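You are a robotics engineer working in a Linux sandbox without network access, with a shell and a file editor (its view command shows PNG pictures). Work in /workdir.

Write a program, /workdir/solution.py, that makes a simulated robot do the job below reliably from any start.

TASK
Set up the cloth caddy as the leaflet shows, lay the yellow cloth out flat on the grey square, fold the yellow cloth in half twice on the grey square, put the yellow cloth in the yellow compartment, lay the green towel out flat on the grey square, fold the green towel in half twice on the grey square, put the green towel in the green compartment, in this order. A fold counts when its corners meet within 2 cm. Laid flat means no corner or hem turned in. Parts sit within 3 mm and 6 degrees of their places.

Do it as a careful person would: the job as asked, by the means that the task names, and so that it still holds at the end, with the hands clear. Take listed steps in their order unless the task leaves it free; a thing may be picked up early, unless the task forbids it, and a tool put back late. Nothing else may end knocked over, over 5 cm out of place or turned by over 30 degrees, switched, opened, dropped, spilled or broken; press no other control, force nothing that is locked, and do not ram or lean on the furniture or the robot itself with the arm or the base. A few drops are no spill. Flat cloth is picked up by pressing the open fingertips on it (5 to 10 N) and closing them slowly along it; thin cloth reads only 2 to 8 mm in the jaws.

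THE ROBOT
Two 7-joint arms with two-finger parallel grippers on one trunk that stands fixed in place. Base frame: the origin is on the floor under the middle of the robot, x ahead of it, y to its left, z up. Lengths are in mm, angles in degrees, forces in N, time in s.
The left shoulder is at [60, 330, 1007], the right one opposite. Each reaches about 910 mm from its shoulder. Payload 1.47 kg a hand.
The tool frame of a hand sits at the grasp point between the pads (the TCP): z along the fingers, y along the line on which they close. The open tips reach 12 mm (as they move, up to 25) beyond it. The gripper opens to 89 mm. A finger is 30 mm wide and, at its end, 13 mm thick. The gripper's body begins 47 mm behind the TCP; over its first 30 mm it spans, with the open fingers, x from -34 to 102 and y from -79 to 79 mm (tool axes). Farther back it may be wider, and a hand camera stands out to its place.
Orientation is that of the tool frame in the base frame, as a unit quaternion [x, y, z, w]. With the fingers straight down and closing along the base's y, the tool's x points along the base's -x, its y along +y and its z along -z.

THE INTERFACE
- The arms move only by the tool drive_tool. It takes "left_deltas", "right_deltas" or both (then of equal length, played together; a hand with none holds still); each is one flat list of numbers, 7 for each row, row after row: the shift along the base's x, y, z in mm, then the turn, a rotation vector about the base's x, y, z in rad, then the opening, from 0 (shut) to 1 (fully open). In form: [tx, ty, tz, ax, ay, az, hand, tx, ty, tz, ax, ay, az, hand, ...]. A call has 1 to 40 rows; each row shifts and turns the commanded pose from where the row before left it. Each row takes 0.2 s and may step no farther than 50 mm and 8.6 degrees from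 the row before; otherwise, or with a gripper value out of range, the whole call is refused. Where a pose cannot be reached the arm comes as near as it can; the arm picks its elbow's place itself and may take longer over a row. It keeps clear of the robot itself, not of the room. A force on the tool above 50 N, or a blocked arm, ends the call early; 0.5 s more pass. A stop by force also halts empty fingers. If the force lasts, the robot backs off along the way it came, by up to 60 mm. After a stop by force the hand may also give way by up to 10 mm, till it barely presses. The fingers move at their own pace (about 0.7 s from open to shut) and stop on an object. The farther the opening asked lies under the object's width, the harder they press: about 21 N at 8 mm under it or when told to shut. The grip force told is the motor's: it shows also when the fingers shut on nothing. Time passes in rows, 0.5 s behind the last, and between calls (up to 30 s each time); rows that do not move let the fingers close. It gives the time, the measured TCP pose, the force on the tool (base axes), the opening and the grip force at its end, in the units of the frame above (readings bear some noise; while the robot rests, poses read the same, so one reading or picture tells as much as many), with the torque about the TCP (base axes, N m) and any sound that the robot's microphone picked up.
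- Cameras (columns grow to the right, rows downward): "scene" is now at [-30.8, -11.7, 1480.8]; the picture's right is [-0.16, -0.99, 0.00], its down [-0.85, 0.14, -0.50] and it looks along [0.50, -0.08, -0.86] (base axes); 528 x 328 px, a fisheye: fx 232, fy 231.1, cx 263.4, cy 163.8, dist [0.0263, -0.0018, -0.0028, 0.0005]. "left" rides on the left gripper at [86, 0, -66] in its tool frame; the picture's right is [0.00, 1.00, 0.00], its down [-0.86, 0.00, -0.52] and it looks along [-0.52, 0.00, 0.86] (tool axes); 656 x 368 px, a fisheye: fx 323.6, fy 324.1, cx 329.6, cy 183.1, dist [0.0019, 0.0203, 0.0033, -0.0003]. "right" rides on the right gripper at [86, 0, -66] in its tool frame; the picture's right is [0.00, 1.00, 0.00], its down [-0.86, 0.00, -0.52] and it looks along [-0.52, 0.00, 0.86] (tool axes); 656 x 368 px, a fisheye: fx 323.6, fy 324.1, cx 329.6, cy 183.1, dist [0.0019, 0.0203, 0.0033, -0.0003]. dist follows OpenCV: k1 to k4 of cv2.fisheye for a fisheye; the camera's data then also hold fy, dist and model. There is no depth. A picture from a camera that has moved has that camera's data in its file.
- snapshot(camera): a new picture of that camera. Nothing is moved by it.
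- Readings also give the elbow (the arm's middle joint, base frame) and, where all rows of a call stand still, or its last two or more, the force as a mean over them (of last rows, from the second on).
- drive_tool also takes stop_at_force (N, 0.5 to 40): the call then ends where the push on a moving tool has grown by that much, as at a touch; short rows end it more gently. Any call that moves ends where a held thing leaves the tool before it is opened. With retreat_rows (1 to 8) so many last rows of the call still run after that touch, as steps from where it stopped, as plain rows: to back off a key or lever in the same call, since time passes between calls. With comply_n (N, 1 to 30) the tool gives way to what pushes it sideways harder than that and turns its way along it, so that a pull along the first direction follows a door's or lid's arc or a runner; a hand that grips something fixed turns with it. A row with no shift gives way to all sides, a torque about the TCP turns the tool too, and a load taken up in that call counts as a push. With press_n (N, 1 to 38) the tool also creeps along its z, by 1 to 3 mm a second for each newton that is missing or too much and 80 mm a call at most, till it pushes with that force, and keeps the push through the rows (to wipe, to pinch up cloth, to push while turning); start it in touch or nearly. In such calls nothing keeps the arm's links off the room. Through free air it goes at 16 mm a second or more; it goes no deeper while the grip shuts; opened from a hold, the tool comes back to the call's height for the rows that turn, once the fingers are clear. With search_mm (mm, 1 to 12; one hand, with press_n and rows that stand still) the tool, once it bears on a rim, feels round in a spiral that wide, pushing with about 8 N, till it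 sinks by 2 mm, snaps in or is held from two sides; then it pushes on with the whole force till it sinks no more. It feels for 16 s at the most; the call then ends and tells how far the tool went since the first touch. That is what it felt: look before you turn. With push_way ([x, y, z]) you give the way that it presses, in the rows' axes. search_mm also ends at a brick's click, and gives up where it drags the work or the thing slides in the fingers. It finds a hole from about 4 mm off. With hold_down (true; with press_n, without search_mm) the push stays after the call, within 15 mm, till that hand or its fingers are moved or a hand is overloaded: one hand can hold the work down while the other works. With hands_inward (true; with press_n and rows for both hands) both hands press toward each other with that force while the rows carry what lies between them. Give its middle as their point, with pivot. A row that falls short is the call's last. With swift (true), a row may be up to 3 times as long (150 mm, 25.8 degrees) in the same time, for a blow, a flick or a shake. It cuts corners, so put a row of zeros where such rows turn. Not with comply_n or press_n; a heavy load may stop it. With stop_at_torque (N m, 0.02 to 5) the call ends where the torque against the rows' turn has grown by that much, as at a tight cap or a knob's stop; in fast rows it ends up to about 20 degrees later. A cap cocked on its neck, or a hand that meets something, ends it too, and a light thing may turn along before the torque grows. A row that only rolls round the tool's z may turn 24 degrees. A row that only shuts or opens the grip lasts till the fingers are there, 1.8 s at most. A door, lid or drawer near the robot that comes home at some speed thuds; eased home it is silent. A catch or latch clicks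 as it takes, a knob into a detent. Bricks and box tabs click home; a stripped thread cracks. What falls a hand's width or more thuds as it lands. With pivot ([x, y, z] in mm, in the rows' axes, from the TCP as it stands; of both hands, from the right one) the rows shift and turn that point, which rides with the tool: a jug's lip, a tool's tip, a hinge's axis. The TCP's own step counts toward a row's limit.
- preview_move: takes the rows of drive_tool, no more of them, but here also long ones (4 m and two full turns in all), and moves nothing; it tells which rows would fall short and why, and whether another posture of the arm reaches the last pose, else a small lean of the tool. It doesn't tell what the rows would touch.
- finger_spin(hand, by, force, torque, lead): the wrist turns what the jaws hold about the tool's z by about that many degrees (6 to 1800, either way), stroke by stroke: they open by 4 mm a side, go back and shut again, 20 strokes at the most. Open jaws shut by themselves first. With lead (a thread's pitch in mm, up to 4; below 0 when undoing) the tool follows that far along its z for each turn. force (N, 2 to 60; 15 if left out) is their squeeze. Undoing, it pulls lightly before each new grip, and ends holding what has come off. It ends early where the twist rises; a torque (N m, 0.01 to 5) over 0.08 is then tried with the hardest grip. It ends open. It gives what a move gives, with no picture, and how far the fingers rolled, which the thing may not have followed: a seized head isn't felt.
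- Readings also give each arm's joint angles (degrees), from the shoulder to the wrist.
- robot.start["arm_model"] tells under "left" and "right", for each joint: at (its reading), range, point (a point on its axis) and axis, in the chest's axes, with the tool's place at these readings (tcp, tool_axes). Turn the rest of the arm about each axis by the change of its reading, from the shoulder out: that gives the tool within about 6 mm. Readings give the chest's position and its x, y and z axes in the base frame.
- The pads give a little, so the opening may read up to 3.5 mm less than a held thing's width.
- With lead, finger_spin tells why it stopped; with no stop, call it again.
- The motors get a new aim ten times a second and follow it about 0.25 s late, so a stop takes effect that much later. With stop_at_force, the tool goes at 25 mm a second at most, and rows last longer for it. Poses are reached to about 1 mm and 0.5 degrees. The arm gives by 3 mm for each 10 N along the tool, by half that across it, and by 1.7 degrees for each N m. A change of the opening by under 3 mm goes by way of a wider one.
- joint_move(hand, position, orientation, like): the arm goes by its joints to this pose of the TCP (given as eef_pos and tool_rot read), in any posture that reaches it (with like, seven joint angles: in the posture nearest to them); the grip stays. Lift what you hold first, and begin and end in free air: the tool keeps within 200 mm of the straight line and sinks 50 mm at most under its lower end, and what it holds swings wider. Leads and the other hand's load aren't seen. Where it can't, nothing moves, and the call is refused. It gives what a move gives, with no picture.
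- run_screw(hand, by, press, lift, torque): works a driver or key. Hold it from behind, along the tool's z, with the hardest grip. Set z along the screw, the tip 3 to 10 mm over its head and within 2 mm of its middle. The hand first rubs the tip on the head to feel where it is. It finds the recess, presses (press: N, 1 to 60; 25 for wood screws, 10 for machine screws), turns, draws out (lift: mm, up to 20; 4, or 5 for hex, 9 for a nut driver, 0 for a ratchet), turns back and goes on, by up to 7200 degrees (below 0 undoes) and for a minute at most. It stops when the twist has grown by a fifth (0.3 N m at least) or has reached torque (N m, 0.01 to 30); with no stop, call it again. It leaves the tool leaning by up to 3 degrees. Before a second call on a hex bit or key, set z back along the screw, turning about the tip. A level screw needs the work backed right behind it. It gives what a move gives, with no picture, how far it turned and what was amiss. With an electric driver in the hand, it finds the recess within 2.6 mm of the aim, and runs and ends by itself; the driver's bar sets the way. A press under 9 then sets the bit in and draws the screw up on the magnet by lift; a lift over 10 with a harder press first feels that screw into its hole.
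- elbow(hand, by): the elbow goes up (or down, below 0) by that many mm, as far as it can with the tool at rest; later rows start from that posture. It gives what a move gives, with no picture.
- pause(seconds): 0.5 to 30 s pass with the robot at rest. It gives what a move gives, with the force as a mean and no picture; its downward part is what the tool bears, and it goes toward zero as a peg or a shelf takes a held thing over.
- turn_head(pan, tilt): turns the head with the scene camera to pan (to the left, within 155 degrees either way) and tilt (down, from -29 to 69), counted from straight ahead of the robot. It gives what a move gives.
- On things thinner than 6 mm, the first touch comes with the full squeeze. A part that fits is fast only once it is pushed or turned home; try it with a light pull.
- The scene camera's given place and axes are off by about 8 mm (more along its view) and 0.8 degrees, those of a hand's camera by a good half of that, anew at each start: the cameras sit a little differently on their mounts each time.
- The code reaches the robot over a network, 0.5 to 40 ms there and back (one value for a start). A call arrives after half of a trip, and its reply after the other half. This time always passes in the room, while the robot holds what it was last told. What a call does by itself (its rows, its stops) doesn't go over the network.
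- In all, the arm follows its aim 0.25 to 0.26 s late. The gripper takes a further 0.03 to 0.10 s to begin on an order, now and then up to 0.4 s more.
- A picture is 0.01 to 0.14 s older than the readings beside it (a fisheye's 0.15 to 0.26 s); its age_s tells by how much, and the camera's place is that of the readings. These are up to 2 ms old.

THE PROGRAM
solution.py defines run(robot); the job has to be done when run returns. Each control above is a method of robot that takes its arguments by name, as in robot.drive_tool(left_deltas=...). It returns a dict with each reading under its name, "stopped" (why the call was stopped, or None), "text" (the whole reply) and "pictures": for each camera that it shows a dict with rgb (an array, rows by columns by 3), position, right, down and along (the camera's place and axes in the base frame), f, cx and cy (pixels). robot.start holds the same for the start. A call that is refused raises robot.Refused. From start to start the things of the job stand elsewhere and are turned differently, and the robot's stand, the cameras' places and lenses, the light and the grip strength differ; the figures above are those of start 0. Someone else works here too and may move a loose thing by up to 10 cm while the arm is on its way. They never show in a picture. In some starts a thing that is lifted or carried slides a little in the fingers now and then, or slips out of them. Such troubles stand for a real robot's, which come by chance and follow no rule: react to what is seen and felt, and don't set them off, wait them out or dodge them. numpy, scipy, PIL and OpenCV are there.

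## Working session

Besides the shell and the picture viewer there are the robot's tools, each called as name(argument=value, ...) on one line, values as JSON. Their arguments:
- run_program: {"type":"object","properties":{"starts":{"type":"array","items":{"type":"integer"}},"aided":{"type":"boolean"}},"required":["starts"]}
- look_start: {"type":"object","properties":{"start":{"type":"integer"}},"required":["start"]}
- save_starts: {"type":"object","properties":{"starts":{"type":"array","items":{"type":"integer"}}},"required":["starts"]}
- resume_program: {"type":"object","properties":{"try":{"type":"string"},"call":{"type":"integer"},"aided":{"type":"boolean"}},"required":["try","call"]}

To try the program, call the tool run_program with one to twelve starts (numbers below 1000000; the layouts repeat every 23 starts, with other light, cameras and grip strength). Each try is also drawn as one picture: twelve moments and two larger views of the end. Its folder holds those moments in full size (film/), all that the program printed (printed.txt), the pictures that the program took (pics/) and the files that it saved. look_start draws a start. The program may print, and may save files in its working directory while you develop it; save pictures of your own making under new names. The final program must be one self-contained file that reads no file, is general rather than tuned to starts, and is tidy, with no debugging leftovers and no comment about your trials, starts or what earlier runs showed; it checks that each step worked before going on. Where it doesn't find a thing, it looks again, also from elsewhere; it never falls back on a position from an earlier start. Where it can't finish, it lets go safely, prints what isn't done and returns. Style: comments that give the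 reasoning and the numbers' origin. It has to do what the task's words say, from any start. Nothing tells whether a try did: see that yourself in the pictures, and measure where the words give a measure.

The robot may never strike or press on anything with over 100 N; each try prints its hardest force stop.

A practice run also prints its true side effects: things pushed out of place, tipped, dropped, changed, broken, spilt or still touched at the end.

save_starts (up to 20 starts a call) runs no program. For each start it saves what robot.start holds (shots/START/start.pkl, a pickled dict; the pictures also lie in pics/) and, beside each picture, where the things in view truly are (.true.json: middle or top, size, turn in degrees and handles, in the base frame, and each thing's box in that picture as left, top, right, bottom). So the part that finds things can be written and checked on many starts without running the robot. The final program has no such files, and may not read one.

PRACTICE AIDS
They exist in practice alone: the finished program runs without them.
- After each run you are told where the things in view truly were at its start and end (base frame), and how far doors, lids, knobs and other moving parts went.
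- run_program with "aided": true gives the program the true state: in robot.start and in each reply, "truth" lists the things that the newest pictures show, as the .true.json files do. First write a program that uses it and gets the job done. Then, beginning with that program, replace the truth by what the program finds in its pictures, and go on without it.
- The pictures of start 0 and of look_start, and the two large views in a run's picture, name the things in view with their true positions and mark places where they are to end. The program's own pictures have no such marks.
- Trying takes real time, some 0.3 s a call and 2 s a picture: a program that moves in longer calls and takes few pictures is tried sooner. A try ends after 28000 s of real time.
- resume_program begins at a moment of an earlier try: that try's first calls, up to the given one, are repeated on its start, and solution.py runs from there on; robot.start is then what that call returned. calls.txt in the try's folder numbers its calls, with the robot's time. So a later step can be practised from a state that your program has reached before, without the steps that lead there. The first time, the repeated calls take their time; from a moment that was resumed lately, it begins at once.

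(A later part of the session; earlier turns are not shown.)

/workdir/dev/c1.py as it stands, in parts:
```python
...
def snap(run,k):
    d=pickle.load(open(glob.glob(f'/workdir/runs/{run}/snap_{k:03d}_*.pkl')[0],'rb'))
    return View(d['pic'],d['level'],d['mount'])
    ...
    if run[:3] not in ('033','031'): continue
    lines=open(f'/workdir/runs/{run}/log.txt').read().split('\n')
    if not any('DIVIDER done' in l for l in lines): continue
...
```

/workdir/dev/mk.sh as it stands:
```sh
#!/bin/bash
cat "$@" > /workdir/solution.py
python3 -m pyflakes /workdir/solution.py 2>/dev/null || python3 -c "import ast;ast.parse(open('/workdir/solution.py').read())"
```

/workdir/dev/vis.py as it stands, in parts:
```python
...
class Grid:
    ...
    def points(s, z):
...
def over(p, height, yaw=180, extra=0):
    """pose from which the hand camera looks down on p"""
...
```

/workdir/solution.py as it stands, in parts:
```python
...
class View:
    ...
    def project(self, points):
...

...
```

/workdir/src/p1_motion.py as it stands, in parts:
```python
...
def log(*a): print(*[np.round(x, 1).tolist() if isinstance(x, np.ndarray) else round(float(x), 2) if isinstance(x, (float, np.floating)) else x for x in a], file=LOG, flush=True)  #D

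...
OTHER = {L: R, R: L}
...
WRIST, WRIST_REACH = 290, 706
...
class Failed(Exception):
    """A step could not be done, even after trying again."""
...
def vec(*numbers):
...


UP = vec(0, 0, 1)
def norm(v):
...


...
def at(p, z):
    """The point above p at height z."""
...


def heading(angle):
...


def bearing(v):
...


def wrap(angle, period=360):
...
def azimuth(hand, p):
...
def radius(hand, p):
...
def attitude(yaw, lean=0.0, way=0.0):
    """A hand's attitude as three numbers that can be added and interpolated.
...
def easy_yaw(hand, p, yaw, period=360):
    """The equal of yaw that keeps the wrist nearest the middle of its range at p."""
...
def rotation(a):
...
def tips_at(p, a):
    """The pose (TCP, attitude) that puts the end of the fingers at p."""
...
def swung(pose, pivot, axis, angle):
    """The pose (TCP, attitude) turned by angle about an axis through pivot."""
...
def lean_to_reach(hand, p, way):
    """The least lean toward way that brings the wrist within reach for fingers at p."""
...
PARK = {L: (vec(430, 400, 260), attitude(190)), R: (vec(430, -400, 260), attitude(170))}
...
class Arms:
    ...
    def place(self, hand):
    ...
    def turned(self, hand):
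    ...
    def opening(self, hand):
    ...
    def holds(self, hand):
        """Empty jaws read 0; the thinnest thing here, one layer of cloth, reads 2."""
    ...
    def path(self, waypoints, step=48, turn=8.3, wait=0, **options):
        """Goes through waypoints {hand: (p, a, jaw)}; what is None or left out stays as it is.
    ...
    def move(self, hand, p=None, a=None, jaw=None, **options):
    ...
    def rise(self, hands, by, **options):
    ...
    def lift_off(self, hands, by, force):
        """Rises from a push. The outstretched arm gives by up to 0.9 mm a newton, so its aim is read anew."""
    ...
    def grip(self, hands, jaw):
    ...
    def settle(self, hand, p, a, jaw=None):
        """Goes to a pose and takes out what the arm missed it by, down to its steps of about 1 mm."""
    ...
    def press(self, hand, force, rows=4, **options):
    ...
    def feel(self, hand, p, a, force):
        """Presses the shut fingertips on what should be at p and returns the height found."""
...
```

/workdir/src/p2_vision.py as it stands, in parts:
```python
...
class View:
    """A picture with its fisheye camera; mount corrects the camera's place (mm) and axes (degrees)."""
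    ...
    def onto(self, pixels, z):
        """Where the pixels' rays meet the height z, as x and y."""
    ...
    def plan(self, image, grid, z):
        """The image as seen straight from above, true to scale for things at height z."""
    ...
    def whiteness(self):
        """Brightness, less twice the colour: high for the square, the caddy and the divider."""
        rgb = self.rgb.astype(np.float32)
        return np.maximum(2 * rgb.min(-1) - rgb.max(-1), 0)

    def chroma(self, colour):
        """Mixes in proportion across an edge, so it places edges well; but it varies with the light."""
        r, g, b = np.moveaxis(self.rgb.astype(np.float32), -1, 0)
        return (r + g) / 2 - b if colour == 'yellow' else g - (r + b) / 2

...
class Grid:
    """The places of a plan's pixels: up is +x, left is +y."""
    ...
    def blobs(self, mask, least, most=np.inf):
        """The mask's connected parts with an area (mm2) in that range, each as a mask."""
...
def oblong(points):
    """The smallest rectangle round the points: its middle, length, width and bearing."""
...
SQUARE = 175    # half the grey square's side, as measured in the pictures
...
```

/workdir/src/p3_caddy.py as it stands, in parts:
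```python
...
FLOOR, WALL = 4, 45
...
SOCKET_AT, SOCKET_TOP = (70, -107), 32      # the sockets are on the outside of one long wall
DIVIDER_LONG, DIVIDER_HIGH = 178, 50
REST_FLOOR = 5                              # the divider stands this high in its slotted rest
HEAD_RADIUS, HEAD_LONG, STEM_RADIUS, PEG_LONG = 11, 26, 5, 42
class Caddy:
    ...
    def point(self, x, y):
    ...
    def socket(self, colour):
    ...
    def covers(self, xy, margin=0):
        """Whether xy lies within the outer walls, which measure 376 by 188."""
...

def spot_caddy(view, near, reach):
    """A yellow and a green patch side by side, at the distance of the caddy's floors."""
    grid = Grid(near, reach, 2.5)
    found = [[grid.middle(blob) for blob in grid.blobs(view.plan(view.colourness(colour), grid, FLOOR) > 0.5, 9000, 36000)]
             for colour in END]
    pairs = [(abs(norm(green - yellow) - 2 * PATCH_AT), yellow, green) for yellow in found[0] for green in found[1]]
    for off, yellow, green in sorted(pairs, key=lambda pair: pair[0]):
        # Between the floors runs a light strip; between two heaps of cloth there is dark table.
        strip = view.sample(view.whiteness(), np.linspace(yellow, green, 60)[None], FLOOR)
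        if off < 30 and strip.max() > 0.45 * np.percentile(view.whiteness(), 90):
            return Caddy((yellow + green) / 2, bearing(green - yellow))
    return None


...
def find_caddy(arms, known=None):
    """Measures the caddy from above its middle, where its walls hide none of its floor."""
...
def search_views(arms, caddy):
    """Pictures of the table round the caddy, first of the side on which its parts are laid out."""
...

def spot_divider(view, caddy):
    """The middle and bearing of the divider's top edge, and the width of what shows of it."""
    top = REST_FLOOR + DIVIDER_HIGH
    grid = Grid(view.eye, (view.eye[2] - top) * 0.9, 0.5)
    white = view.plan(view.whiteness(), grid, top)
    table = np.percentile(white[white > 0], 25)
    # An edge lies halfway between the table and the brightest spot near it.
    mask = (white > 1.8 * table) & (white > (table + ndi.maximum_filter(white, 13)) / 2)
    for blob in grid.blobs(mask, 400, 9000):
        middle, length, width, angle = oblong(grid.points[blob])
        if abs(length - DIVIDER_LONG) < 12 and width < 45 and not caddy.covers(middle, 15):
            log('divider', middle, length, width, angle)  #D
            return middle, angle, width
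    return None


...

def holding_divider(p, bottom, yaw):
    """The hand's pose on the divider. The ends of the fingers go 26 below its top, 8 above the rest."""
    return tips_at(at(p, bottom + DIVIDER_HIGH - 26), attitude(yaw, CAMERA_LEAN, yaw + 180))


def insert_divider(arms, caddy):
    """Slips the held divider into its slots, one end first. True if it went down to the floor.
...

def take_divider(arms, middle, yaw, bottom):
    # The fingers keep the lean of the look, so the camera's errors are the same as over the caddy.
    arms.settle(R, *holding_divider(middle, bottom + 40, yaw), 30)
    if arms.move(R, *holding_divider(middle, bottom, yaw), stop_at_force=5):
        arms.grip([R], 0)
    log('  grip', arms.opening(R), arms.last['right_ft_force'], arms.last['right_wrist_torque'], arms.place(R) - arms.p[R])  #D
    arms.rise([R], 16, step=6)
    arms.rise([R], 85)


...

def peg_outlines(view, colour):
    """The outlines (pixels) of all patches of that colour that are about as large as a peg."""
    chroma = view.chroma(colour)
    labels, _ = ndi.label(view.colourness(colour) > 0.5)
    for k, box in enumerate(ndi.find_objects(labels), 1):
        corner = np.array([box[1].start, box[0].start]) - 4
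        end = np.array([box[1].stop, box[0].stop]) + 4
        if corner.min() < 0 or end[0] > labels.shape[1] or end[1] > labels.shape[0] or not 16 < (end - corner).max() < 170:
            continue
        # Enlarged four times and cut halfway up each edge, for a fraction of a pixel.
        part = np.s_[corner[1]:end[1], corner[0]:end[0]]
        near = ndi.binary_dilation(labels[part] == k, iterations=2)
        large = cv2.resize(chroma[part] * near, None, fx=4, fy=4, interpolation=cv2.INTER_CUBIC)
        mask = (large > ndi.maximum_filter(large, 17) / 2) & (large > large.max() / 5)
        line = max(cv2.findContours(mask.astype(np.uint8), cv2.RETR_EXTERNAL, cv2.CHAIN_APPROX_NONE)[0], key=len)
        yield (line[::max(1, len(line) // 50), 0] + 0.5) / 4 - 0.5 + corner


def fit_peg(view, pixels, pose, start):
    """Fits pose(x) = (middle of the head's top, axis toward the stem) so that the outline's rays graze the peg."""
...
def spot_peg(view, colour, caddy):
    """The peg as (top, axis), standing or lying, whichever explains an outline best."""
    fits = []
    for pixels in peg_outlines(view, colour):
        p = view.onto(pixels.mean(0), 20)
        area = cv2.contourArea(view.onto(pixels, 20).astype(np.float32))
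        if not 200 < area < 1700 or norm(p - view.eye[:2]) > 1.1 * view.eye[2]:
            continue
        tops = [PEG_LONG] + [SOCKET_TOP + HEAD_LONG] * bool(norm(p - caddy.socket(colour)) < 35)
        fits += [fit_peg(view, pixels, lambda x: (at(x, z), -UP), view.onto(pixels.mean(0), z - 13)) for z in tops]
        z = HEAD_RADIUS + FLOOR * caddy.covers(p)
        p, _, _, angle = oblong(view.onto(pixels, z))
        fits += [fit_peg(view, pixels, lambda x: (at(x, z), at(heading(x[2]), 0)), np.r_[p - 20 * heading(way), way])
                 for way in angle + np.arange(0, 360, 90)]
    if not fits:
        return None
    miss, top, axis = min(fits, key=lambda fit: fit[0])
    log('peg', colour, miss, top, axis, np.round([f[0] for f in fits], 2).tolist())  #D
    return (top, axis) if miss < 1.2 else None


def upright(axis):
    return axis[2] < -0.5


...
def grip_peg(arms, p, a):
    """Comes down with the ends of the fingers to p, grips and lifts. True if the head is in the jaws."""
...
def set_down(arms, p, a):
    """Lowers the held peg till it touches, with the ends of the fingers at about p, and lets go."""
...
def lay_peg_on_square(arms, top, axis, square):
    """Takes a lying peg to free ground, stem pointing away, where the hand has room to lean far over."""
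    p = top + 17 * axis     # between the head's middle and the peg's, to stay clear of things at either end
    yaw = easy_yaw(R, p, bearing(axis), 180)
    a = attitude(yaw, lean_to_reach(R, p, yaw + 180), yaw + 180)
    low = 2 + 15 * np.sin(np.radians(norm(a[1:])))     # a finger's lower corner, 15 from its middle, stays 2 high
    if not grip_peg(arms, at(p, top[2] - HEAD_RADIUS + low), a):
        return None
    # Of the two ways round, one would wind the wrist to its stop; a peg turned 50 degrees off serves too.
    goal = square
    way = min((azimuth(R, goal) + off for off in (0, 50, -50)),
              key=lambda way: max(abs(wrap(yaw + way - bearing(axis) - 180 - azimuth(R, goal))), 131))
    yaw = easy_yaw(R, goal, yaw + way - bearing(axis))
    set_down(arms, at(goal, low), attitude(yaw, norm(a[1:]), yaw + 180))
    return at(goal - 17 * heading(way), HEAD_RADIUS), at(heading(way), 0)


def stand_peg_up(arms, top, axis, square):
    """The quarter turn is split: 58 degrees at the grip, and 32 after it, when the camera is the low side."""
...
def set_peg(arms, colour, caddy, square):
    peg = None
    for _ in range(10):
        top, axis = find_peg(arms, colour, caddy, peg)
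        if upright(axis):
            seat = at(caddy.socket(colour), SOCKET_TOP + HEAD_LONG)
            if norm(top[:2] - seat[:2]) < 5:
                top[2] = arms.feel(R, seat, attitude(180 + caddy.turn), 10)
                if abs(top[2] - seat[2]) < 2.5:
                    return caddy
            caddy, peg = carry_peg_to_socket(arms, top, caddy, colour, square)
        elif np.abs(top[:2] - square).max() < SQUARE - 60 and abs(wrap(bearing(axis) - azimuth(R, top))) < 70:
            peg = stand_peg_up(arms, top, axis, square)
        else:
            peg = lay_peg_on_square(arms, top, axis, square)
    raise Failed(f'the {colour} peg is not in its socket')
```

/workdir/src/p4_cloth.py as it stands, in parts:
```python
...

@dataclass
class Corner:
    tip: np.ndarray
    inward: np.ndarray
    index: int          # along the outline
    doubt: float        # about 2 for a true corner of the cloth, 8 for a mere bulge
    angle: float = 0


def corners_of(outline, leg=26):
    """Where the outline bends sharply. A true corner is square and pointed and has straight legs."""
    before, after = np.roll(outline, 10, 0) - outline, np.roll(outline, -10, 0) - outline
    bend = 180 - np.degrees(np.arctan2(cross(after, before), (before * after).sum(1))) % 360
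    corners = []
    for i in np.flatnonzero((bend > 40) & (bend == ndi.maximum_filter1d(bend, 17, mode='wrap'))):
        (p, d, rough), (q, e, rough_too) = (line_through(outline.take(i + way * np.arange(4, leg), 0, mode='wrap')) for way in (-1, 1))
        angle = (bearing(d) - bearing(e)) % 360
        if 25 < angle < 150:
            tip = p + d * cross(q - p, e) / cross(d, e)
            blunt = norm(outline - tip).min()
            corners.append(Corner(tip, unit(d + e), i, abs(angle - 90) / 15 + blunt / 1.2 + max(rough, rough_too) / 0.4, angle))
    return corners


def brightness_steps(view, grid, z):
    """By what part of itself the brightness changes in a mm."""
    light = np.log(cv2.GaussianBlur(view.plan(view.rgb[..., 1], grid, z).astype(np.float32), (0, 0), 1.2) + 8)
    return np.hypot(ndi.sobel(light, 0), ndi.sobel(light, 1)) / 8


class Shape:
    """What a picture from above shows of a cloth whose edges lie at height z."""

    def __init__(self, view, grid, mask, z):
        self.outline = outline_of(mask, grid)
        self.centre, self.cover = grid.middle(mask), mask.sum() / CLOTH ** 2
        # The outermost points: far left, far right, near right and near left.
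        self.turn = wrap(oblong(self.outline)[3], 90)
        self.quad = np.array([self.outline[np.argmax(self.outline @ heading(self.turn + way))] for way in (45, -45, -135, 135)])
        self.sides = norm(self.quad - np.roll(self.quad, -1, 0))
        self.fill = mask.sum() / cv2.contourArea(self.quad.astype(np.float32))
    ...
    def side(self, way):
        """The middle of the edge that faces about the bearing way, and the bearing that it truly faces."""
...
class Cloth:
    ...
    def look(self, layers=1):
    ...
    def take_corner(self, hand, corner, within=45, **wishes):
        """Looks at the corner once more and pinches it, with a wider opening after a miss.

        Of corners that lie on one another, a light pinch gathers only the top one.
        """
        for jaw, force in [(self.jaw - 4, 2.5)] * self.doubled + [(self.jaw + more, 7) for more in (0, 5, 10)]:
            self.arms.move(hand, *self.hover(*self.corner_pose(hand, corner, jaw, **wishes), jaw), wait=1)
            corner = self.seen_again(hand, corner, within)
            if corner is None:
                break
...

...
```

```bash
cd /workdir; cp src/p3_caddy.py dev/p3_v33.py; cp src/p4_cloth.py dev/p4_v33.py; cp src/p5_fold.py dev/p5_v33.py; python3 - <<'EOF'
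import re
p='src/p4_cloth.py'; s=open(p).read()
s=s.replace("for jaw, force in [(self.jaw - 4, 2.5)] * self.doubled + [(self.jaw + more, 7) for more in (0, 5, 10)]:",
"tries = [(self.jaw + more, 7) for more in (0, 5, 10)]\n        for jaw, force in [(self.jaw - 4, 2.5), *tries] if self.doubled else tries:")
open(p,'w').write(s)

p='src/p2_vision.py'; s=open(p).read()
s=s.replace('''    def chroma(self, colour):''','''    def paleness(self):
        """Red, where there is little colour: the cream divider reads 15 to 35 % more than the square or the caddy."""
        rgb = self.rgb.astype(np.float32)
        return rgb[..., 0] * np.clip(5 * rgb.min(-1) / (rgb.max(-1) + 1) - 2.5, 0, 1)

    def chroma(self, colour):''')
s=s.replace("high for the square, the caddy and the divider.","high for the square and the caddy.")
open(p,'w').write(s)

p='src/p3_caddy.py'; s=open(p).read()
a=s.index('def spot_divider'); b=s.index('def holding_divider')
s=s[:a]+'''@dataclass
class Divider:
    middle: np.ndarray      # of what is uppermost: its top edge or, if it has fallen, a face
    along: np.ndarray
    width: float            # of what shows of it

    def stands(self):
        return self.width < DIVIDER_HIGH

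    def yaw(self, hand):
        return easy_yaw(hand, self.middle, bearing(self.along), 180)


def spot_top_edge(view, caddy):
    """The standing divider: a thin line that is paler than all next to it, and is not the caddy's rim."""
    top = REST_FLOOR + DIVIDER_HIGH
    grid = Grid(view.eye, (view.eye[2] - top) * 0.9, 0.5)
    pale = view.plan(view.paleness(), grid, top)
    for level in (0.7, 0.86):   # the first places its ends better, the second parts it from light ground
        mask = (pale > level * ndi.maximum_filter(pale, 13)) & (pale > 0.55 * pale.max())
        for blob in grid.blobs(mask, 300, 9000):
            middle, length, width, angle = oblong(grid.points[blob])
            if abs(length - DIVIDER_LONG) < 12 and width < 35 and not caddy.near_wall(middle, 15):
                log('divider', level, middle, length, width, angle)  #D
                return Divider(at(middle, top), at(heading(angle), 0), width)
    return None


def fit_face(view, rays, start):
    """Fits a place and three angles, such that the rays meet the edges of the divider's face."""
    def misses(x):
        axes = Rot.from_euler('ZYX', x[3:], degrees=True).as_matrix()
        eye, d = (view.eye - x[:3]) @ axes, rays @ axes
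        return np.max(np.abs(eye[:2] - d[:, :2] * eye[2] / d[:, 2:]) - (DIVIDER_LONG / 2, DIVIDER_HIGH / 2), 1)

    fit = least_squares(misses, start, loss='soft_l1', f_scale=0.5, max_nfev=40)
    return np.abs(fit.fun).mean(), fit.x


def spot_face(view):
    """The fallen divider: a pale oblong, at whatever level of brightness it parts from the ground."""
    grid, fits = Grid(view.eye, view.eye[2] * 0.9), []
    pale = view.plan(view.paleness(), grid, WALL / 2)
    for level in np.arange(0.45, 0.95, 0.04) * pale.max():
        # Strips under 11 wide, such as the caddy's rims, are cut off.
        for blob in grid.blobs(ndi.grey_opening(pale, 11) > level, 4000, 14000):
            middle, length, width, angle = oblong(grid.points[blob])
            if 2.8 < length / width < 6 and blob.sum() > 0.8 * length * width:
                outline = grid.points[blob & ~ndi.binary_erosion(blob)][::3]
                rays = np.c_[outline, np.full(len(outline), WALL / 2)] - view.eye
                fits.append(fit_face(view, rays, np.r_[middle, WALL / 2, angle, 0, 0]))
    # It can lie no higher than on the caddy's walls; rolled by more than 50 degrees, it shows as standing.
    fits = [(miss, x) for miss, x in fits if miss < 1.2 and -8 < x[2] < WALL + 15 and abs(x[5]) < 50]
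    if not fits:
        return None
    miss, x = min(fits, key=lambda fit: fit[0])
    log('face', miss, x, len(fits))  #D
    return Divider(x[:3], Rot.from_euler('ZY', x[3:5], degrees=True).apply([1, 0, 0]), DIVIDER_HIGH)


def find_divider(arms, caddy, known=None):
    """Looks from straight above it, in the attitude in which the hand will grip, till two pictures agree."""
    def guesses():
        yield known
        for view in search_views(arms, caddy):
            yield spot_face(view) or spot_top_edge(view, caddy)

    for divider in guesses():
        for _ in range(4 if divider else 0):
            middle = divider.middle
            view = arms.look(R, middle, 250 if divider.stands() else 280, divider.yaw(R))
            divider = spot_face(view) or spot_top_edge(view, caddy)
            if divider is None:
                break
            if norm((divider.middle - middle)[:2]) < 6 and (divider.width < 9 or not divider.stands()):
                return divider
    raise Failed('the divider was not found')


'''+s[b:]
s=s.replace('''

def spot_caddy''','''
    def near_wall(self, xy, margin):
        return self.covers(xy, margin) & ~self.covers(xy, -margin - 4)


def spot_caddy''',1)
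a=s.index('def take_divider'); b=s.index('def peg_outlines')
s=s[:a]+'''def take_divider(arms, divider):
    # The fingers keep the lean of the look, so the camera's errors are the same as over the caddy.
    bottom = divider.middle[2] - DIVIDER_HIGH
    arms.settle(R, *holding_divider(divider.middle, bottom + 40, divider.yaw(R)), 30)
    if arms.move(R, *holding_divider(divider.middle, bottom, divider.yaw(R)), stop_at_force=5):
        arms.grip([R], 0)
    log('  grip', arms.opening(R), arms.last['right_ft_force'], arms.last['right_wrist_torque'], arms.place(R) - arms.p[R])  #D
    arms.rise([R], 16, step=6)
    arms.rise([R], 85)


def stand_divider_on_square(arms, square):
    """It may have slid or swivelled in the fingers. Pushed level on the table, it can be gripped afresh."""
    p = square - (60, 0)
    arms.path([{R: holding_divider(p, bottom, 180)} for bottom in (110, 40)])
    arms.move(R, arms.p[R] - 45 * UP, stop_at_force=3)
    arms.press(R, 12, 10)
    log('  levelled', arms.place(R) - holding_divider(p, 0, 180)[0], arms.last['right_ft_force'], arms.last['right_wrist_torque'])  #D
    arms.grip([R], 30)
    arms.lift_off([R], 70, 12)
    return Divider(at(p, DIVIDER_HIGH), vec(1, 0, 0), 0)


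def pinch_divider(arms, hand, p, yaw):
    """Grips the fallen divider across its width at p, with the ends of the fingers as deep as the ground allows."""
    a = attitude(yaw, lean_to_reach(hand, p, yaw + 180), yaw + 180)
    arms.path([{hand: (*tips_at(at(p, 110), a), DIVIDER_HIGH + 14), OTHER[hand]: PARK[OTHER[hand]]}])
    arms.settle(hand, *tips_at(at(p, max(p[2] + 20, WALL + 8)), a))
    if not arms.move(hand, *tips_at(p - 16 * UP, a), stop_at_force=3):
        arms.press(hand, 3, 2)
    depth = tips_at(p, a)[0][2] - arms.place(hand)[2]
    if depth > 0:
        arms.path([{hand: (None, None, jaw)} for jaw in (DIVIDER_HIGH + 7, DIVIDER_HIGH, 0)], wait=2)
    log('  pinch divider', hand, p, a, 'depth', depth, arms.opening(hand), arms.place(hand), arms.last[hand + '_ft_force'])  #D
    return arms.holds(hand)


def lay_divider_on_square(arms, divider, caddy, square):
    """Takes the fallen divider to where both hands reach it. Returns where it should now be."""
    yaw, across = divider.yaw(R), heading(divider.yaw(R) + 90)
    for off in (0, 35, -35, 60, -60):
        p = divider.middle + off * divider.along
        fingers = np.array([p[:2] + 38 * side * across + 12 * end * heading(yaw) for side in (-1, 1) for end in (-1, 1)])
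        if caddy.near_wall(fingers, 7).any() or lean_to_reach(R, p, yaw + 180) > 20:
            continue
        held = pinch_divider(arms, R, p, yaw)
        if not held:
            arms.grip([R], DIVIDER_HIGH + 14)
        lean = arms.a[R] - attitude(arms.a[R][0])
        arms.lift_off([R], 110, 5)
        if held:
            # Turned to lie along x, and level again if it lay on a slope.
            slope = np.degrees(np.arcsin(divider.along[2])) * np.sign(divider.along[:2] @ heading(yaw))
            a = attitude(180, norm(lean) - slope, 0)
            goal = square - (70 + off * divider.along[:2] @ heading(yaw), 0)
            arms.path([{R: tips_at(at(goal, z), a)} for z in (120, 35)], step=30)
            arms.move(R, *tips_at(at(goal, -5), a), stop_at_force=3)
            log('  laid divider', arms.place(R), arms.opening(R))  #D
            arms.grip([R], DIVIDER_HIGH + 20)
            arms.rise([R], 90)
            return Divider(at(square - (70, 0), 4), vec(1, 0, 0), DIVIDER_HIGH)
    # There is no room for a finger beside it, or it is too far out: a fingertip on it draws it clear.
    p = divider.middle
    way = across * np.sign(across @ (caddy.centre - p[:2])) * (1 if caddy.covers(p[:2]) else -1)
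    if radius(R, p) > WRIST_REACH:
        way = -heading(azimuth(R, p))
    a = attitude(180 + azimuth(R, p), lean_to_reach(R, p, azimuth(R, p)), azimuth(R, p))
    log('  drag divider', p, way)  #D
    arms.path([{R: (*tips_at(at(p, z), a), 0)} for z in (110, WALL + 20)])
    arms.move(R, *tips_at(p - 10 * UP, a), stop_at_force=3)
    arms.move(R, arms.p[R] + 30 * at(way, 0), step=5, press_n=4, push_way=[0, 0, -1])
    arms.lift_off([R], 100, 4)
    return divider


def raise_divider(arms, divider, square):
    """The left hand lifts the flat divider by its far end, and the right one takes it from there by its faces.

    Each hand leans 45 degrees outward; the right one's body, leaning back, keeps clear of the far end.
    """
    middle, yaw, x_axis = at(divider.middle, 2), divider.yaw(L), vec(1, 0, 0)
    if not pinch_divider(arms, L, at(middle[:2] - 65 * heading(yaw), 4), yaw):
        arms.grip([L], DIVIDER_HIGH + 14)
        arms.lift_off([L], 110, 5)
        return
    # Where the divider's middle is in the hand; the grip has centred it across its width.
    offset = rotation(arms.a[L]).inv().apply(middle - arms.place(L)) * (1, 0, 1)
    arms.lift_off([L], 40, 5)
    meeting, a = at(square - (90, 0), 110), attitude(180, 45, -90)

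    def right(above):
        return swung(holding_divider(meeting, meeting[2] - DIVIDER_HIGH / 2 + above, 180), meeting, x_axis, 45)

    arms.settle(L, meeting - rotation(a).apply(offset), a)
    arms.path([{R: (*right(130), 30)}])
    if arms.holds(L) and arms.settle(R, *right(45)) and arms.move(R, *right(0), stop_at_force=5):
        arms.grip([R], 0)
    log('  handover', offset, arms.opening(L), arms.opening(R), arms.last['left_ft_force'], arms.last['right_ft_force'], arms.place(R) - right(0)[0])  #D
    cv2.imwrite(f'peek{arms.shots:03d}hand.png', arms.view('scene').rgb[..., ::-1])  #D
    if not arms.holds(R):
        # It goes back on the table for another try.
        arms.path([{R: right(130)}, {R: PARK[R]}])
        arms.path([{L: tips_at(at(meeting + 65 * x_axis, z), attitude(180))} for z in (110, 20)])
        arms.move(L, arms.p[L] - 25 * UP, stop_at_force=3)
    arms.grip([L], DIVIDER_HIGH + 20)
    arms.path([{L: (arms.p[L] - 80 * rotation(arms.a[L]).apply(UP),)}, {L: PARK[L]}])


def push_divider_home(arms, caddy):
    """A push near each end sends it home and tells by how much its top is still too high there."""
    top = FLOOR + DIVIDER_HIGH
    return vec(*(arms.feel(R, at(caddy.point(0, y), top), attitude(180 + caddy.turn), 10) for y in (50, -50))) - top


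def set_divider(arms, caddy, square):
    divider, inserted = None, False
    for _ in range(20):
        if arms.holds(R):
            caddy = find_caddy(arms, caddy)
            inserted = arms.holds(R) and insert_divider(arms, caddy)
            if inserted:
                arms.grip([R], 24)
            arms.rise([R], 65, step=15)
            divider = stand_divider_on_square(arms, square) if arms.holds(R) else None
            caddy = find_caddy(arms, caddy)     # it is light, and a touch may have shifted it
        if not inserted:
            divider = find_divider(arms, caddy, divider)
            # It may have fallen into its place.
            inserted = (divider.stands() and norm(divider.middle[:2] - caddy.centre) < 4
                        and abs(wrap(bearing(divider.along) - caddy.turn - 90, 180)) < 2)
        if inserted:
            proud, inserted = push_divider_home(arms, caddy), False
            if np.abs(proud).max() < 3:
                return caddy
            if proud.min() > -3:
                arms.grip([R], 30)
                take_divider(arms, Divider(at(caddy.centre, FLOOR + DIVIDER_HIGH + proud.mean()), at(heading(caddy.turn + 90), 0), 0))
        elif divider.stands():
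            take_divider(arms, divider)
        elif norm(divider.middle[:2] - square + (70, 0)) < 50 and abs(divider.along[0]) > 0.9:
            raise_divider(arms, divider, square)
        else:
            divider = lay_divider_on_square(arms, divider, caddy, square)
    raise Failed('the divider is not in its slots')


'''+s[b:]

# pegs: on the head
s=s.replace('''        tops = [PEG_LONG] + [SOCKET_TOP + HEAD_LONG] * bool(norm(p - caddy.socket(colour)) < 35)
        fits += [fit_peg(view, pixels, lambda x: (at(x, z), -UP), view.onto(pixels.mean(0), z - 13)) for z in tops]
        z = HEAD_RADIUS + FLOOR * caddy.covers(p)
''','''        ground = FLOOR * caddy.covers(p)
        standing = [(ground + PEG_LONG, -1), (ground, 1)]
        if norm(p - caddy.socket(colour)) < 35:
            standing.append((SOCKET_TOP + HEAD_LONG, -1))
        fits += [fit_peg(view, pixels, lambda x: (at(x, z), up * UP), view.onto(pixels.mean(0), z + 13 * up)) for z, up in standing]
        z = ground + HEAD_RADIUS
''')
s=s.replace('"""The peg as (top, axis), standing or lying, whichever explains an outline best."""','"""The peg as (top, axis), on its stem, its head or its side, whichever explains an outline best."""')
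s=s.replace('''def upright(axis):
    return axis[2] < -0.5
''','''def on_stem(axis):
    return axis[2] < -0.5


def on_head(axis):
    return axis[2] > 0.5
''')
s=s.replace("if upright(axis):","if on_stem(axis):")
s=s.replace("if not grip_peg(arms, at(p, top[2] - HEAD_RADIUS + low), a):","if not grip_peg(arms, at(p, top[2] + (5 if on_head(axis) else low - HEAD_RADIUS) + low * on_head(axis)), a):")
open(p,'w').write(s)
EOF
grep -n "def lay_peg_on_square" -A 32 src/p3_caddy.py
```

```text
482:def lay_peg_on_square(arms, top, axis, square):
483-    """Takes a lying peg to free ground, stem pointing away, where the hand has room to lean far over."""
484-    p = top + 17 * axis     # between the head's middle and the peg's, to stay clear of things at either end
485-    yaw = easy_yaw(R, p, bearing(axis), 180)
486-    a = attitude(yaw, lean_to_reach(R, p, yaw + 180), yaw + 180)
487-    low = 2 + 15 * np.sin(np.radians(norm(a[1:])))     # a finger's lower corner, 15 from its middle, stays 2 high
488-    if not grip_peg(arms, at(p, top[2] + (5 if on_head(axis) else low - HEAD_RADIUS) + low * on_head(axis)), a):
489-        return None
490-    # Of the two ways round, one would wind the wrist to its stop; a peg turned 50 degrees off serves too.
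491-    goal = square
492-    way = min((azimuth(R, goal) + off for off in (0, 50, -50)),
493-              key=lambda way: max(abs(wrap(yaw + way - bearing(axis) - 180 - azimuth(R, goal))), 131))
494-    yaw = easy_yaw(R, goal, yaw + way - bearing(axis))
495-    set_down(arms, at(goal, low), attitude(yaw, norm(a[1:]), yaw + 180))
496-    return at(goal - 17 * heading(way), HEAD_RADIUS), at(heading(way), 0)
497-
498-
499-def stand_peg_up(arms, top, axis, square):
500-    """The quarter turn is split: 58 degrees at the grip, and 32 after it, when the camera is the low side."""
501-    yaw = easy_yaw(R, top, bearing(axis) + 180)
502-    if not grip_peg(arms, at(top + 14 * axis, 15), attitude(yaw, 58, yaw + 180)):
503-        return None
504-    goal = free_ground(square)
505-    yaw = 180 + azimuth(R, goal)
506-    set_down(arms, at(goal - 4 * heading(yaw), PEG_LONG - 14), attitude(yaw, 32, yaw))
507-    return at(goal, PEG_LONG), -UP
508-
509-
510-def insert_peg(arms, caddy, colour, holding):
511-    """Lowers the held peg's stem into its socket. True if it went in."""
512-    # The fingers close along the wall, and lean toward it if they lean at all.
513-    socket = caddy.socket(colour)
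514-    yaw = easy_yaw(R, socket, caddy.turn + 270)
```

```bash
cd /workdir; python3 - <<'EOF'
p='src/p3_caddy.py'; s=open(p).read()
s=s.replace("if not grip_peg(arms, at(p, top[2] + (5 if on_head(axis) else low - HEAD_RADIUS) + low * on_head(axis)), a):",
"ground = top[2] if on_head(axis) else top[2] - HEAD_RADIUS\n    if not grip_peg(arms, at(p, ground + low), a):")
s=s.replace('"""Takes a lying peg to free ground, stem pointing away, where the hand has room to lean far over."""','"""Takes a fallen peg to free ground, stem pointing away, where the hand has room to lean far over."""')
s=s.replace('''def stand_peg_up(arms, top, axis, square):
    """The quarter turn is split: 58 degrees at the grip, and 32 after it, when the camera is the low side."""
    yaw = easy_yaw(R, top, bearing(axis) + 180)
''','''def tip_peg(arms, top, axis, square):
    """Turns the peg from its side onto its stem, or from its head onto its side.

    The quarter turn is split: 58 degrees at the grip, and 32 after it, when the camera is the low side.
    """
    yaw = easy_yaw(R, top, 180 + (azimuth(R, top) if on_head(axis) else bearing(axis)))
''')
s=s.replace("set_down(arms, at(goal - 4 * heading(yaw), PEG_LONG - 14), attitude(yaw, 32, yaw))","set_down(arms, at(goal - 4 * heading(yaw), HEAD_RADIUS if on_head(axis) else PEG_LONG - 14), attitude(yaw, 32, yaw))")
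s=s.replace('''        elif np.abs(top[:2] - square).max() < SQUARE - 60 and abs(wrap(bearing(axis) - azimuth(R, top))) < 70:
            peg = stand_peg_up(arms, top, axis, square)''','''        elif np.abs(top[:2] - square).max() < SQUARE - 60 and (on_head(axis) or abs(wrap(bearing(axis) - azimuth(R, top))) < 70):
            peg = tip_peg(arms, top, axis, square)''')
s=s.replace("    for _ in range(10):\n        top, axis = find_peg","    for _ in range(15):\n        top, axis = find_peg")
s=s.replace('''def stand_divider_on_square(arms, square):''','''def common_ground(square):
    """A place on the square, which is still empty, that both hands reach well."""
    return square + (-70, 40)


def stand_divider_on_square(arms, square):''')
s=s.replace("    p = square - (60, 0)\n","    p = common_ground(square)\n")
s=s.replace("goal = square - (70 + off * divider.along[:2] @ heading(yaw), 0)","goal = common_ground(square) - (off * divider.along[:2] @ heading(yaw), 0)")
s=s.replace("return Divider(at(square - (70, 0), 4), vec(1, 0, 0), DIVIDER_HIGH)","return Divider(at(common_ground(square), 4), vec(1, 0, 0), DIVIDER_HIGH)")
s=s.replace("meeting, a = at(square - (90, 0), 110)","meeting, a = at(common_ground(square), 110)")
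s=s.replace("norm(divider.middle[:2] - square + (70, 0)) < 50","norm(divider.middle[:2] - common_ground(square)) < 40")
s=s.replace('''    return arms.holds(hand)


def lay_divider''','''    if abs(arms.opening(hand) - DIVIDER_HIGH) > 5:
        arms.grip([hand], DIVIDER_HIGH + 14)
    grip = arms.place(hand), arms.turned(hand)
    arms.lift_off([hand], 100, 5)
    return grip if arms.holds(hand) else None


def lay_divider''')
s=s.replace('''"""Grips the fallen divider across its width at p, with the ends of the fingers as deep as the ground allows."""''',
'''"""Lifts the fallen divider across its width at p. Returns the hand's place and turn at the grip, or None."""''')
s=s.replace('''        held = pinch_divider(arms, R, p, yaw)
        if not held:
            arms.grip([R], DIVIDER_HIGH + 14)
        lean = arms.a[R] - attitude(arms.a[R][0])
        arms.lift_off([R], 110, 5)
        if held:
''','''        if pinch_divider(arms, R, p, yaw):
''')
s=s.replace("a = attitude(180, norm(lean) - slope, 0)","a = attitude(180, norm(arms.a[R][1:]) + slope, 0)")
s=s.replace('''    if not pinch_divider(arms, L, at(middle[:2] - 65 * heading(yaw), 4), yaw):
        arms.grip([L], DIVIDER_HIGH + 14)
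        arms.lift_off([L], 110, 5)
        return
''','''    grip = pinch_divider(arms, L, at(middle[:2] - 65 * heading(yaw), 4), yaw)
    if grip is None:
        return
''')
s=s.replace('''    offset = rotation(arms.a[L]).inv().apply(middle - arms.place(L)) * (1, 0, 1)
    arms.lift_off([L], 40, 5)
''','''    offset = grip[1].inv().apply(middle - grip[0]) * (1, 0, 1)
''')
open(p,'w').write(s)
EOF
cd src; ../dev/mk.sh p1_motion.py p2_vision.py p3_caddy.py p4_cloth.py p5_fold.py; cd ..; cat > dev/c2.py <<'EOF'
import sys,pickle,glob,numpy as np,cv2,os,time
os.chdir('/tmp'); sys.path.insert(0,'/workdir')
import solution
from solution import *
out=[]
solution.log=lambda *a: out.append(a)
def snap(run,k):
    d=pickle.load(open(glob.glob(f'/workdir/runs/{run}/snap_{k:03d}_*.pkl')[0],'rb'))
    return View(d['pic'],d['level'],d['mount'])
for run in sorted(os.listdir('/workdir/runs')):
    if run[:3] not in sys.argv[1:]: continue
    lines=open(f'/workdir/runs/{run}/log.txt').read().split('\n')
    n=12; txt=run
    for l in lines:
        if l.startswith('caddy') : n+=1; c=eval(l[6:l.index(']')+1]); cad=Caddy(np.array(c[:2]),c[2])
        if l.startswith('divider'):
            n+=1; old=eval(l[8:l.index(']')+1]); rest=[float(x) for x in l[l.index(']')+1:].split()]
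            v=snap(run,n); t=time.time(); f=spot_face(v); d=spot_top_edge(v,cad)
            txt+=f" | {'FACE' if f else ''} "+(f"{out[-1][1]} d{(d.middle[:2]-old).round(1)} L{out[-1][3]:.1f} w{d.width:.1f}/{rest[1]} a{wrap(bearing(d.along)-rest[2],180):.2f}" if d else 'NONE')
        if 'grip' in l: break
    print(txt,round(time.time()-t,1))
EOF
python3 dev/c2.py 033 031 030
```

```text
030_start100 |  0.7 d[0.2 0.2] L176.8 w12.0/12.7 a-0.04 |  0.7 d[ 0.  -0.1] L176.8 w4.0/4.32 a-0.02 0.5
030_start101 |  0.7 d[-0.1  0.2] L177.3 w7.0/7.78 a-0.00 |  0.7 d[-0.1  0.1] L177.0 w4.4/5.0 a-0.00 0.3
030_start102 |  NONE |  0.7 d[ 0.  -0.1] L177.5 w5.6/5.22 a-0.40 0.9
030_start103 |  NONE |  0.7 d[ 0.6 -3. ] L177.1 w11.1/5.4 a-0.04 0.8
030_start104 |  NONE |  0.7 d[ 1.5 -3.1] L177.8 w10.8/4.68 a0.01 0.8
030_start105 |  0.7 d[-0.2  0.2] L177.6 w7.5/8.09 a-0.04 | FACE 0.7 d[0.1 0.1] L177.1 w4.3/4.72 a0.02 0.5
030_start106 |  0.7 d[-0.1  0. ] L176.6 w12.7/13.23 a0.08 |  0.7 d[-0.2  0.1] L176.5 w4.0/4.47 a0.02 0.4
030_start107 |  0.7 d[-0.   0.3] L177.1 w9.8/10.77 a0.01 |  0.7 d[-0.1  0.2] L176.9 w4.8/5.35 a-0.00 0.6
030_start108 |  0.7 d[-0.1  0.3] L177.5 w14.5/14.95 a-0.19 |  0.7 d[0.1 0.1] L177.5 w4.8/5.37 a0.11 0.5
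030_start109 |  0.7 d[0.4 0.5] L182.1 w17.8/18.94 a0.18 |  0.7 d[0.  0.1] L177.0 w4.6/4.97 a0.03 |  0.7 d[0.1 0. ] L176.9 w4.5/4.69 a0.00 0.3
030_start110 |  0.7 d[0.2 0.7] L177.5 w11.2/12.67 a-0.05 |  0.7 d[-0.  0.] L177.1 w4.3/4.64 a-0.06 0.4
030_start111 |  0.7 d[0. 0.] L179.8 w13.4/13.87 a0.05 |  0.7 d[0. 0.] L175.9 w4.3/4.86 a0.04 0.4
031_start112 |  0.7 d[0.1 0. ] L177.1 w14.3/14.72 a0.00 |  0.7 d[-0. -0.] L176.9 w4.1/4.43 a0.01 0.4
031_start113 |  0.7 d[0.  0.2] L180.4 w14.3/15.06 a-0.06 |  0.7 d[-0.  0.] L177.1 w4.8/5.3 a0.01 0.7
031_start114 |  0.7 d[1.  0.7] L178.5 w7.7/9.23 a0.01 |  0.7 d[-0.1  0.1] L177.9 w4.3/4.72 a-0.00 0.4
031_start115 |  0.7 d[0.  0.1] L181.5 w6.5/6.93 a0.02 |  0.7 d[0.2 0. ] L176.9 w4.2/4.47 a0.04 0.6
031_start116 |  0.7 d[0.2 0.4] L178.5 w7.7/9.05 a0.07 |  0.7 d[0.3 0. ] L177.0 w4.6/5.01 a0.05 0.3
031_start117 |  0.7 d[ 0.1 -0. ] L177.2 w9.7/10.23 a-0.08 |  0.7 d[ 0. -0.] L177.4 w4.3/4.56 a0.03 0.3
031_start118 |  0.7 d[-0.1  0. ] L178.9 w12.9/13.15 a0.08 |  0.7 d[0.1 0.1] L177.0 w4.7/4.91 a-0.05 0.4
031_start119 |  0.7 d[-0.   0.2] L178.0 w7.5/8.22 a0.06 |  0.7 d[-0.2 -0. ] L176.5 w4.1/4.32 a0.08 0.3
031_start120 |  0.7 d[0.  0.3] L186.3 w13.0/13.76 a0.02 |  0.7 d[-0.2 -0.1] L177.3 w5.0/5.41 a-0.01 |  0.7 d[ 0. -0.] L177.3 w4.1/4.47 a-0.00 0.4
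031_start121 |  0.7 d[0.  0.1] L177.0 w4.9/5.48 a-0.07 |  0.7 d[-0.  0.] L176.7 w4.1/4.49 a0.00 0.3
031_start122 |  0.7 d[-0.3  0. ] L176.5 w10.8/12.06 a-0.19 |  0.7 d[ 0.2 -0. ] L176.5 w4.1/4.52 a0.11 0.4
031_start123 |  0.7 d[0.2 0.3] L177.0 w11.7/13.15 a0.02 | FACE 0.7 d[-0.   0.1] L176.7 w4.4/5.01 a0.01 0.6
033_start136 |  0.7 d[0.1 0.2] L179.5 w14.1/14.73 a0.02 |  0.7 d[ 0. -0.] L176.8 w5.0/5.37 a0.00 0.5
033_start137 |  0.7 d[0.  0.2] L178.1 w7.5/8.33 a-0.00 |  0.7 d[-0.1  0.1] L176.9 w4.5/5.1 a0.06 0.3
033_start138 |  0.7 d[0.  0.1] L181.1 w7.8/8.16 a-0.03 |  0.7 d[ 0.2 -0. ] L177.7 w4.1/4.37 a0.02 0.5
033_start139 |  0.7 d[-0.  0.] L177.5 w8.0/8.06 a-0.16 |  0.7 d[-0.2 -0. ] L177.0 w4.1/4.59 a0.06 0.4
033_start140 |  0.7 d[-0.  -0.1] L177.4 w8.9/9.36 a0.12 |  0.7 d[0. 0.] L177.4 w4.1/4.37 a-0.05 0.4
033_start141 |  0.7 d[0.1 0.2] L178.9 w12.0/12.83 a-0.04 | FACE 0.7 d[0.  0.1] L177.1 w4.7/5.04 a-0.03 0.7
033_start142 |  0.7 d[-0.   0.3] L179.0 w8.3/9.18 a0.22 |  0.7 d[-0. -0.] L177.0 w4.1/4.7 a-0.02 0.5
033_start143 |  0.7 d[-0.2  0.2] L184.4 w12.0/12.61 a-0.21 |  0.7 d[0.3 0. ] L176.8 w4.4/4.78 a0.07 |  0.7 d[0.2 0.1] L176.3 w4.1/4.46 a-0.03 0.5
033_start144 |  0.7 d[ 0. -0.] L177.4 w4.5/4.99 a-0.09 |  0.7 d[-0.1 -0. ] L177.3 w4.1/4.48 a0.00 0.5
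033_start145 |  0.7 d[0.  0.1] L177.0 w11.7/12.44 a0.10 |  0.7 d[0.  0.1] L176.5 w4.3/5.05 a0.07 0.3
033_start146 |  0.7 d[0.2 0.4] L177.2 w11.5/12.49 a-0.13 |  0.7 d[-0.   0.1] L177.8 w4.0/4.36 a-0.02 0.6
033_start147 |  0.7 d[0.1 0.1] L176.3 w5.5/6.33 a0.01 |  0.7 d[-0.  0.] L176.0 w4.2/4.56 a0.05 0.4
```

```bash
cd /workdir; cat > dev/c3.py <<'EOF'
import sys,pickle,glob,numpy as np,cv2,os,time
os.chdir('/tmp'); sys.path.insert(0,'/workdir')
import solution
from solution import *
out=[]
solution.log=lambda *a: out.append(a)
ims=[]
for arg in sys.argv[1:]:
  run,ks=arg.split(':')
  lines=open(f'/workdir/runs/{run}/log.txt').read().split('\n')
  l=[l for l in lines if l.startswith('caddy')][0]; c=eval(l[6:l.index(']')+1]); cad=Caddy(np.array(c[:2]),c[2])
  for k in ks.split(','):
    d=pickle.load(open(glob.glob(f'/workdir/runs/{run}/snap_{int(k):03d}_*.pkl')[0],'rb'))
    v=View(d['pic'],d['level'],d['mount']); im=v.rgb[...,::-1].copy(); out.clear()
    f=spot_face(v); e=spot_top_edge(v,cad)
    print(run,k,[[np.round(x,1).tolist() if not isinstance(x,str) else x for x in o] for o in out], d['truth'].get('divider',{}).get('centre'))
    for o in out:
        if o[0]=='face':
            x=o[2]; q=x[:3]+Rot.from_euler('ZYX',x[3:],degrees=True).apply([[a*89,b*25,0] for a,b in ((1,1),(1,-1),(-1,-1),(-1,1))])
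            cv2.polylines(im,[v.project(q).round().astype(np.int32)],True,(0,0,255))
    if e: cv2.polylines(im,[v.project(np.array([e.middle+s*89*e.along for s in np.linspace(-1,1,9)])).round().astype(np.int32)],False,(255,0,0))
    cv2.putText(im,f'{run[-3:]}:{k}',(5,20),0,0.6,(0,0,255),2); ims.append(cv2.resize(im,(492,276)))
while len(ims)%3: ims.append(ims[0]*0)
cv2.imwrite('/workdir/dev/sn.png',np.vstack([np.hstack(ims[i:i+3]) for i in range(0,len(ims),3)]))
EOF
python3 dev/c3.py 030_start102:14,15,16 030_start105:15 031_start123:15 033_start141:15 033_start143:17,18,22,24 033_start139:27 033_start144:17
```

```text
030_start102 14 [] None
030_start102 15 [] None
030_start102 16 [['divider', 0.7, [726.5, -517.5], 177.5, 5.6, 9.6]] None
030_start105 15 [['face', 1.2, [544.2, -805.4, -7.3, 179.8, 0.0, 16.2], 1], ['divider', 0.7, [713.4, -572.8], 177.1, 4.3, 167.1]] None
031_start123 15 [['face', 0.5, [513.6, -774.4, -2.0, -2.3, 2.2, 1.3], 1], ['divider', 0.7, [675.8, -541.7], 176.7, 4.4, 145.5]] None
033_start141 15 [['face', 1.1, [561.5, -800.5, -6.2, 184.5, 5.1, 8.9], 1], ['divider', 0.7, [738.3, -568.8], 177.1, 4.7, 155.7]] None
033_start143 17 [['face', 1.1, [410.8, -351.5, 58.3, 91.8, 1.9, -2.8], 1]] None
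033_start143 18 [['face', 0.3, [640.8, -306.2, 34.5, 96.4, 18.2, 10.7], 5]] None
033_start143 22 [['face', 0.3, [639.9, -305.0, 34.2, 96.5, 18.4, 9.7], 8]] None
033_start143 24 [] None
033_start139 27 [] None
033_start144 17 [['divider', 0.9, [619.3, -400.2], 176.5, 2.5, 90.0]] None
```

View /workdir/dev/sn.png

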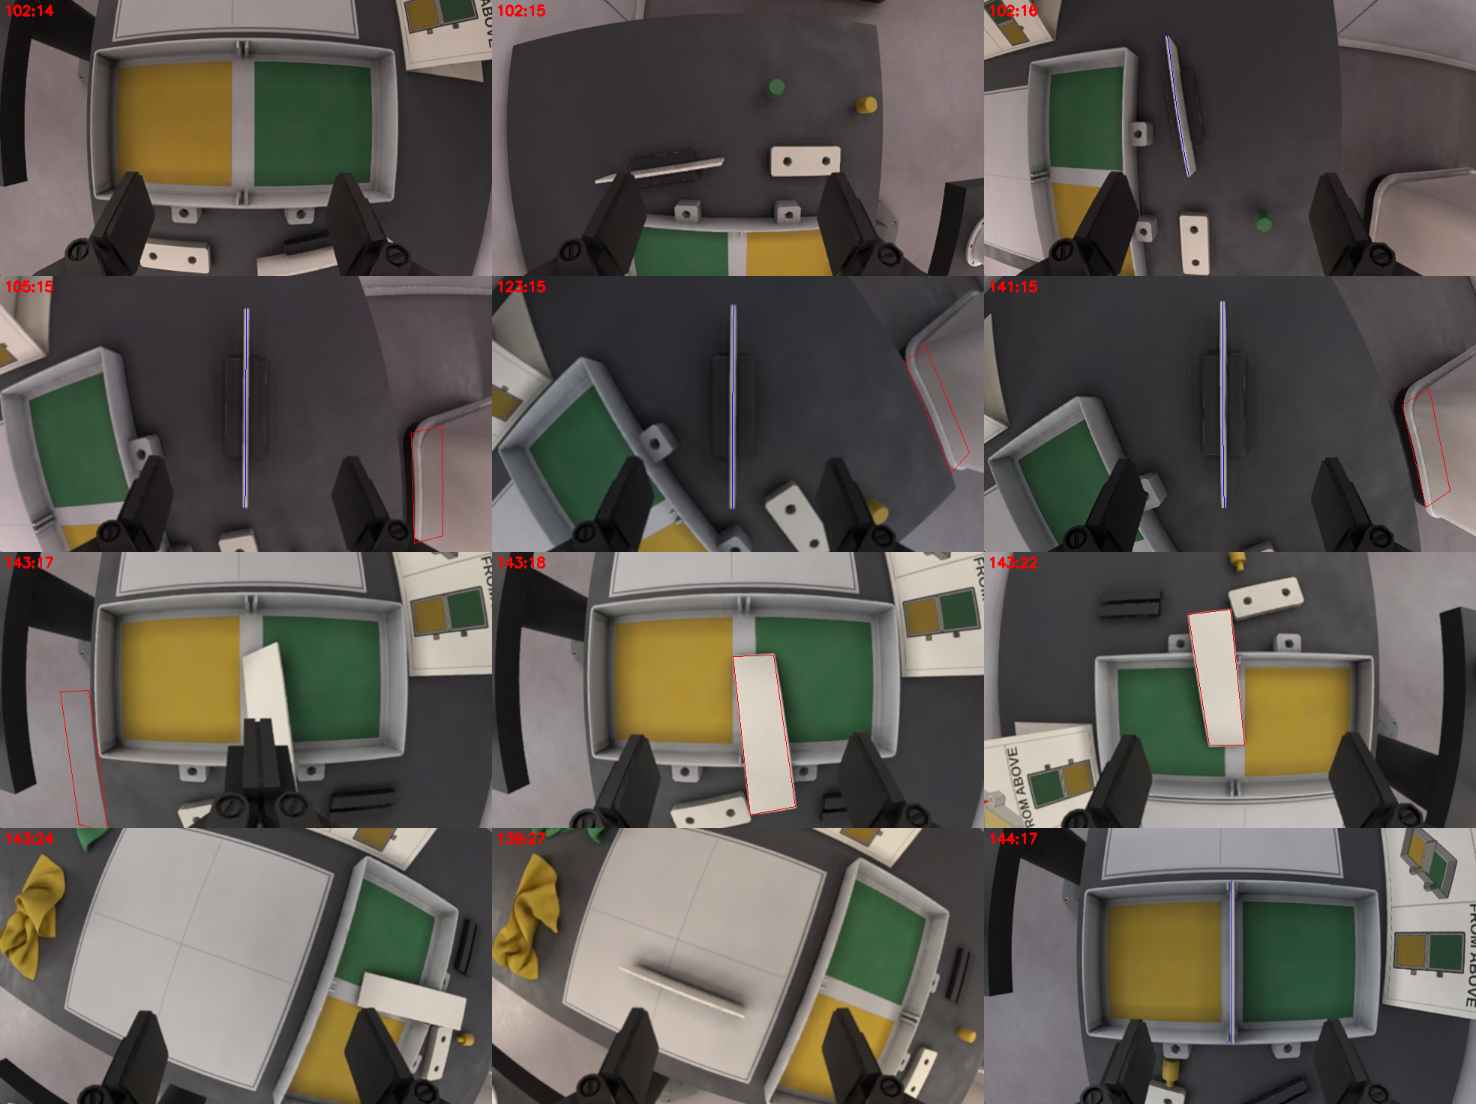

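```bash
cd /workdir; cat > dev/c4.py <<'EOF'
import sys,pickle,glob,numpy as np,cv2,os,time
os.chdir('/tmp'); sys.path.insert(0,'/workdir')
from solution import *
d=pickle.load(open(glob.glob(f'/workdir/runs/033_start139/snap_027_*.pkl')[0],'rb'))
v=View(d['pic'],d['level'],d['mount'])
g=Grid(vec(545,-141),(60,120),0.5)
P=v.plan(v.rgb,g,50).astype(float)
for c in (70,100,240,400): print(c,[P[r,c-3:c+3].mean(0).round().astype(int).tolist() for r in (60,100,116,120,124,140,200)])
cv2.imwrite('/workdir/dev/sn.png',cv2.resize(P[...,::-1],None,fx=2,fy=2))
EOF
python3 dev/c4.py
```

```text
70 [[187, 176, 167], [188, 176, 168], [186, 174, 162], [205, 191, 176], [221, 208, 192], [196, 185, 174], [202, 190, 181]]
100 [[180, 169, 160], [160, 149, 140], [173, 160, 147], [203, 190, 174], [220, 206, 191], [189, 178, 168], [202, 189, 180]]
240 [[139, 130, 123], [101, 93, 85], [162, 149, 136], [199, 185, 168], [226, 212, 195], [178, 168, 157], [202, 190, 180]]
400 [[144, 135, 128], [93, 86, 79], [154, 142, 130], [188, 174, 158], [224, 209, 193], [172, 161, 152], [192, 180, 170]][ WARN:0@0.457] global loadsave.cpp:1063 imwrite_ Unsupported depth image for selected encoder is fallbacked to CV_8U.
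```

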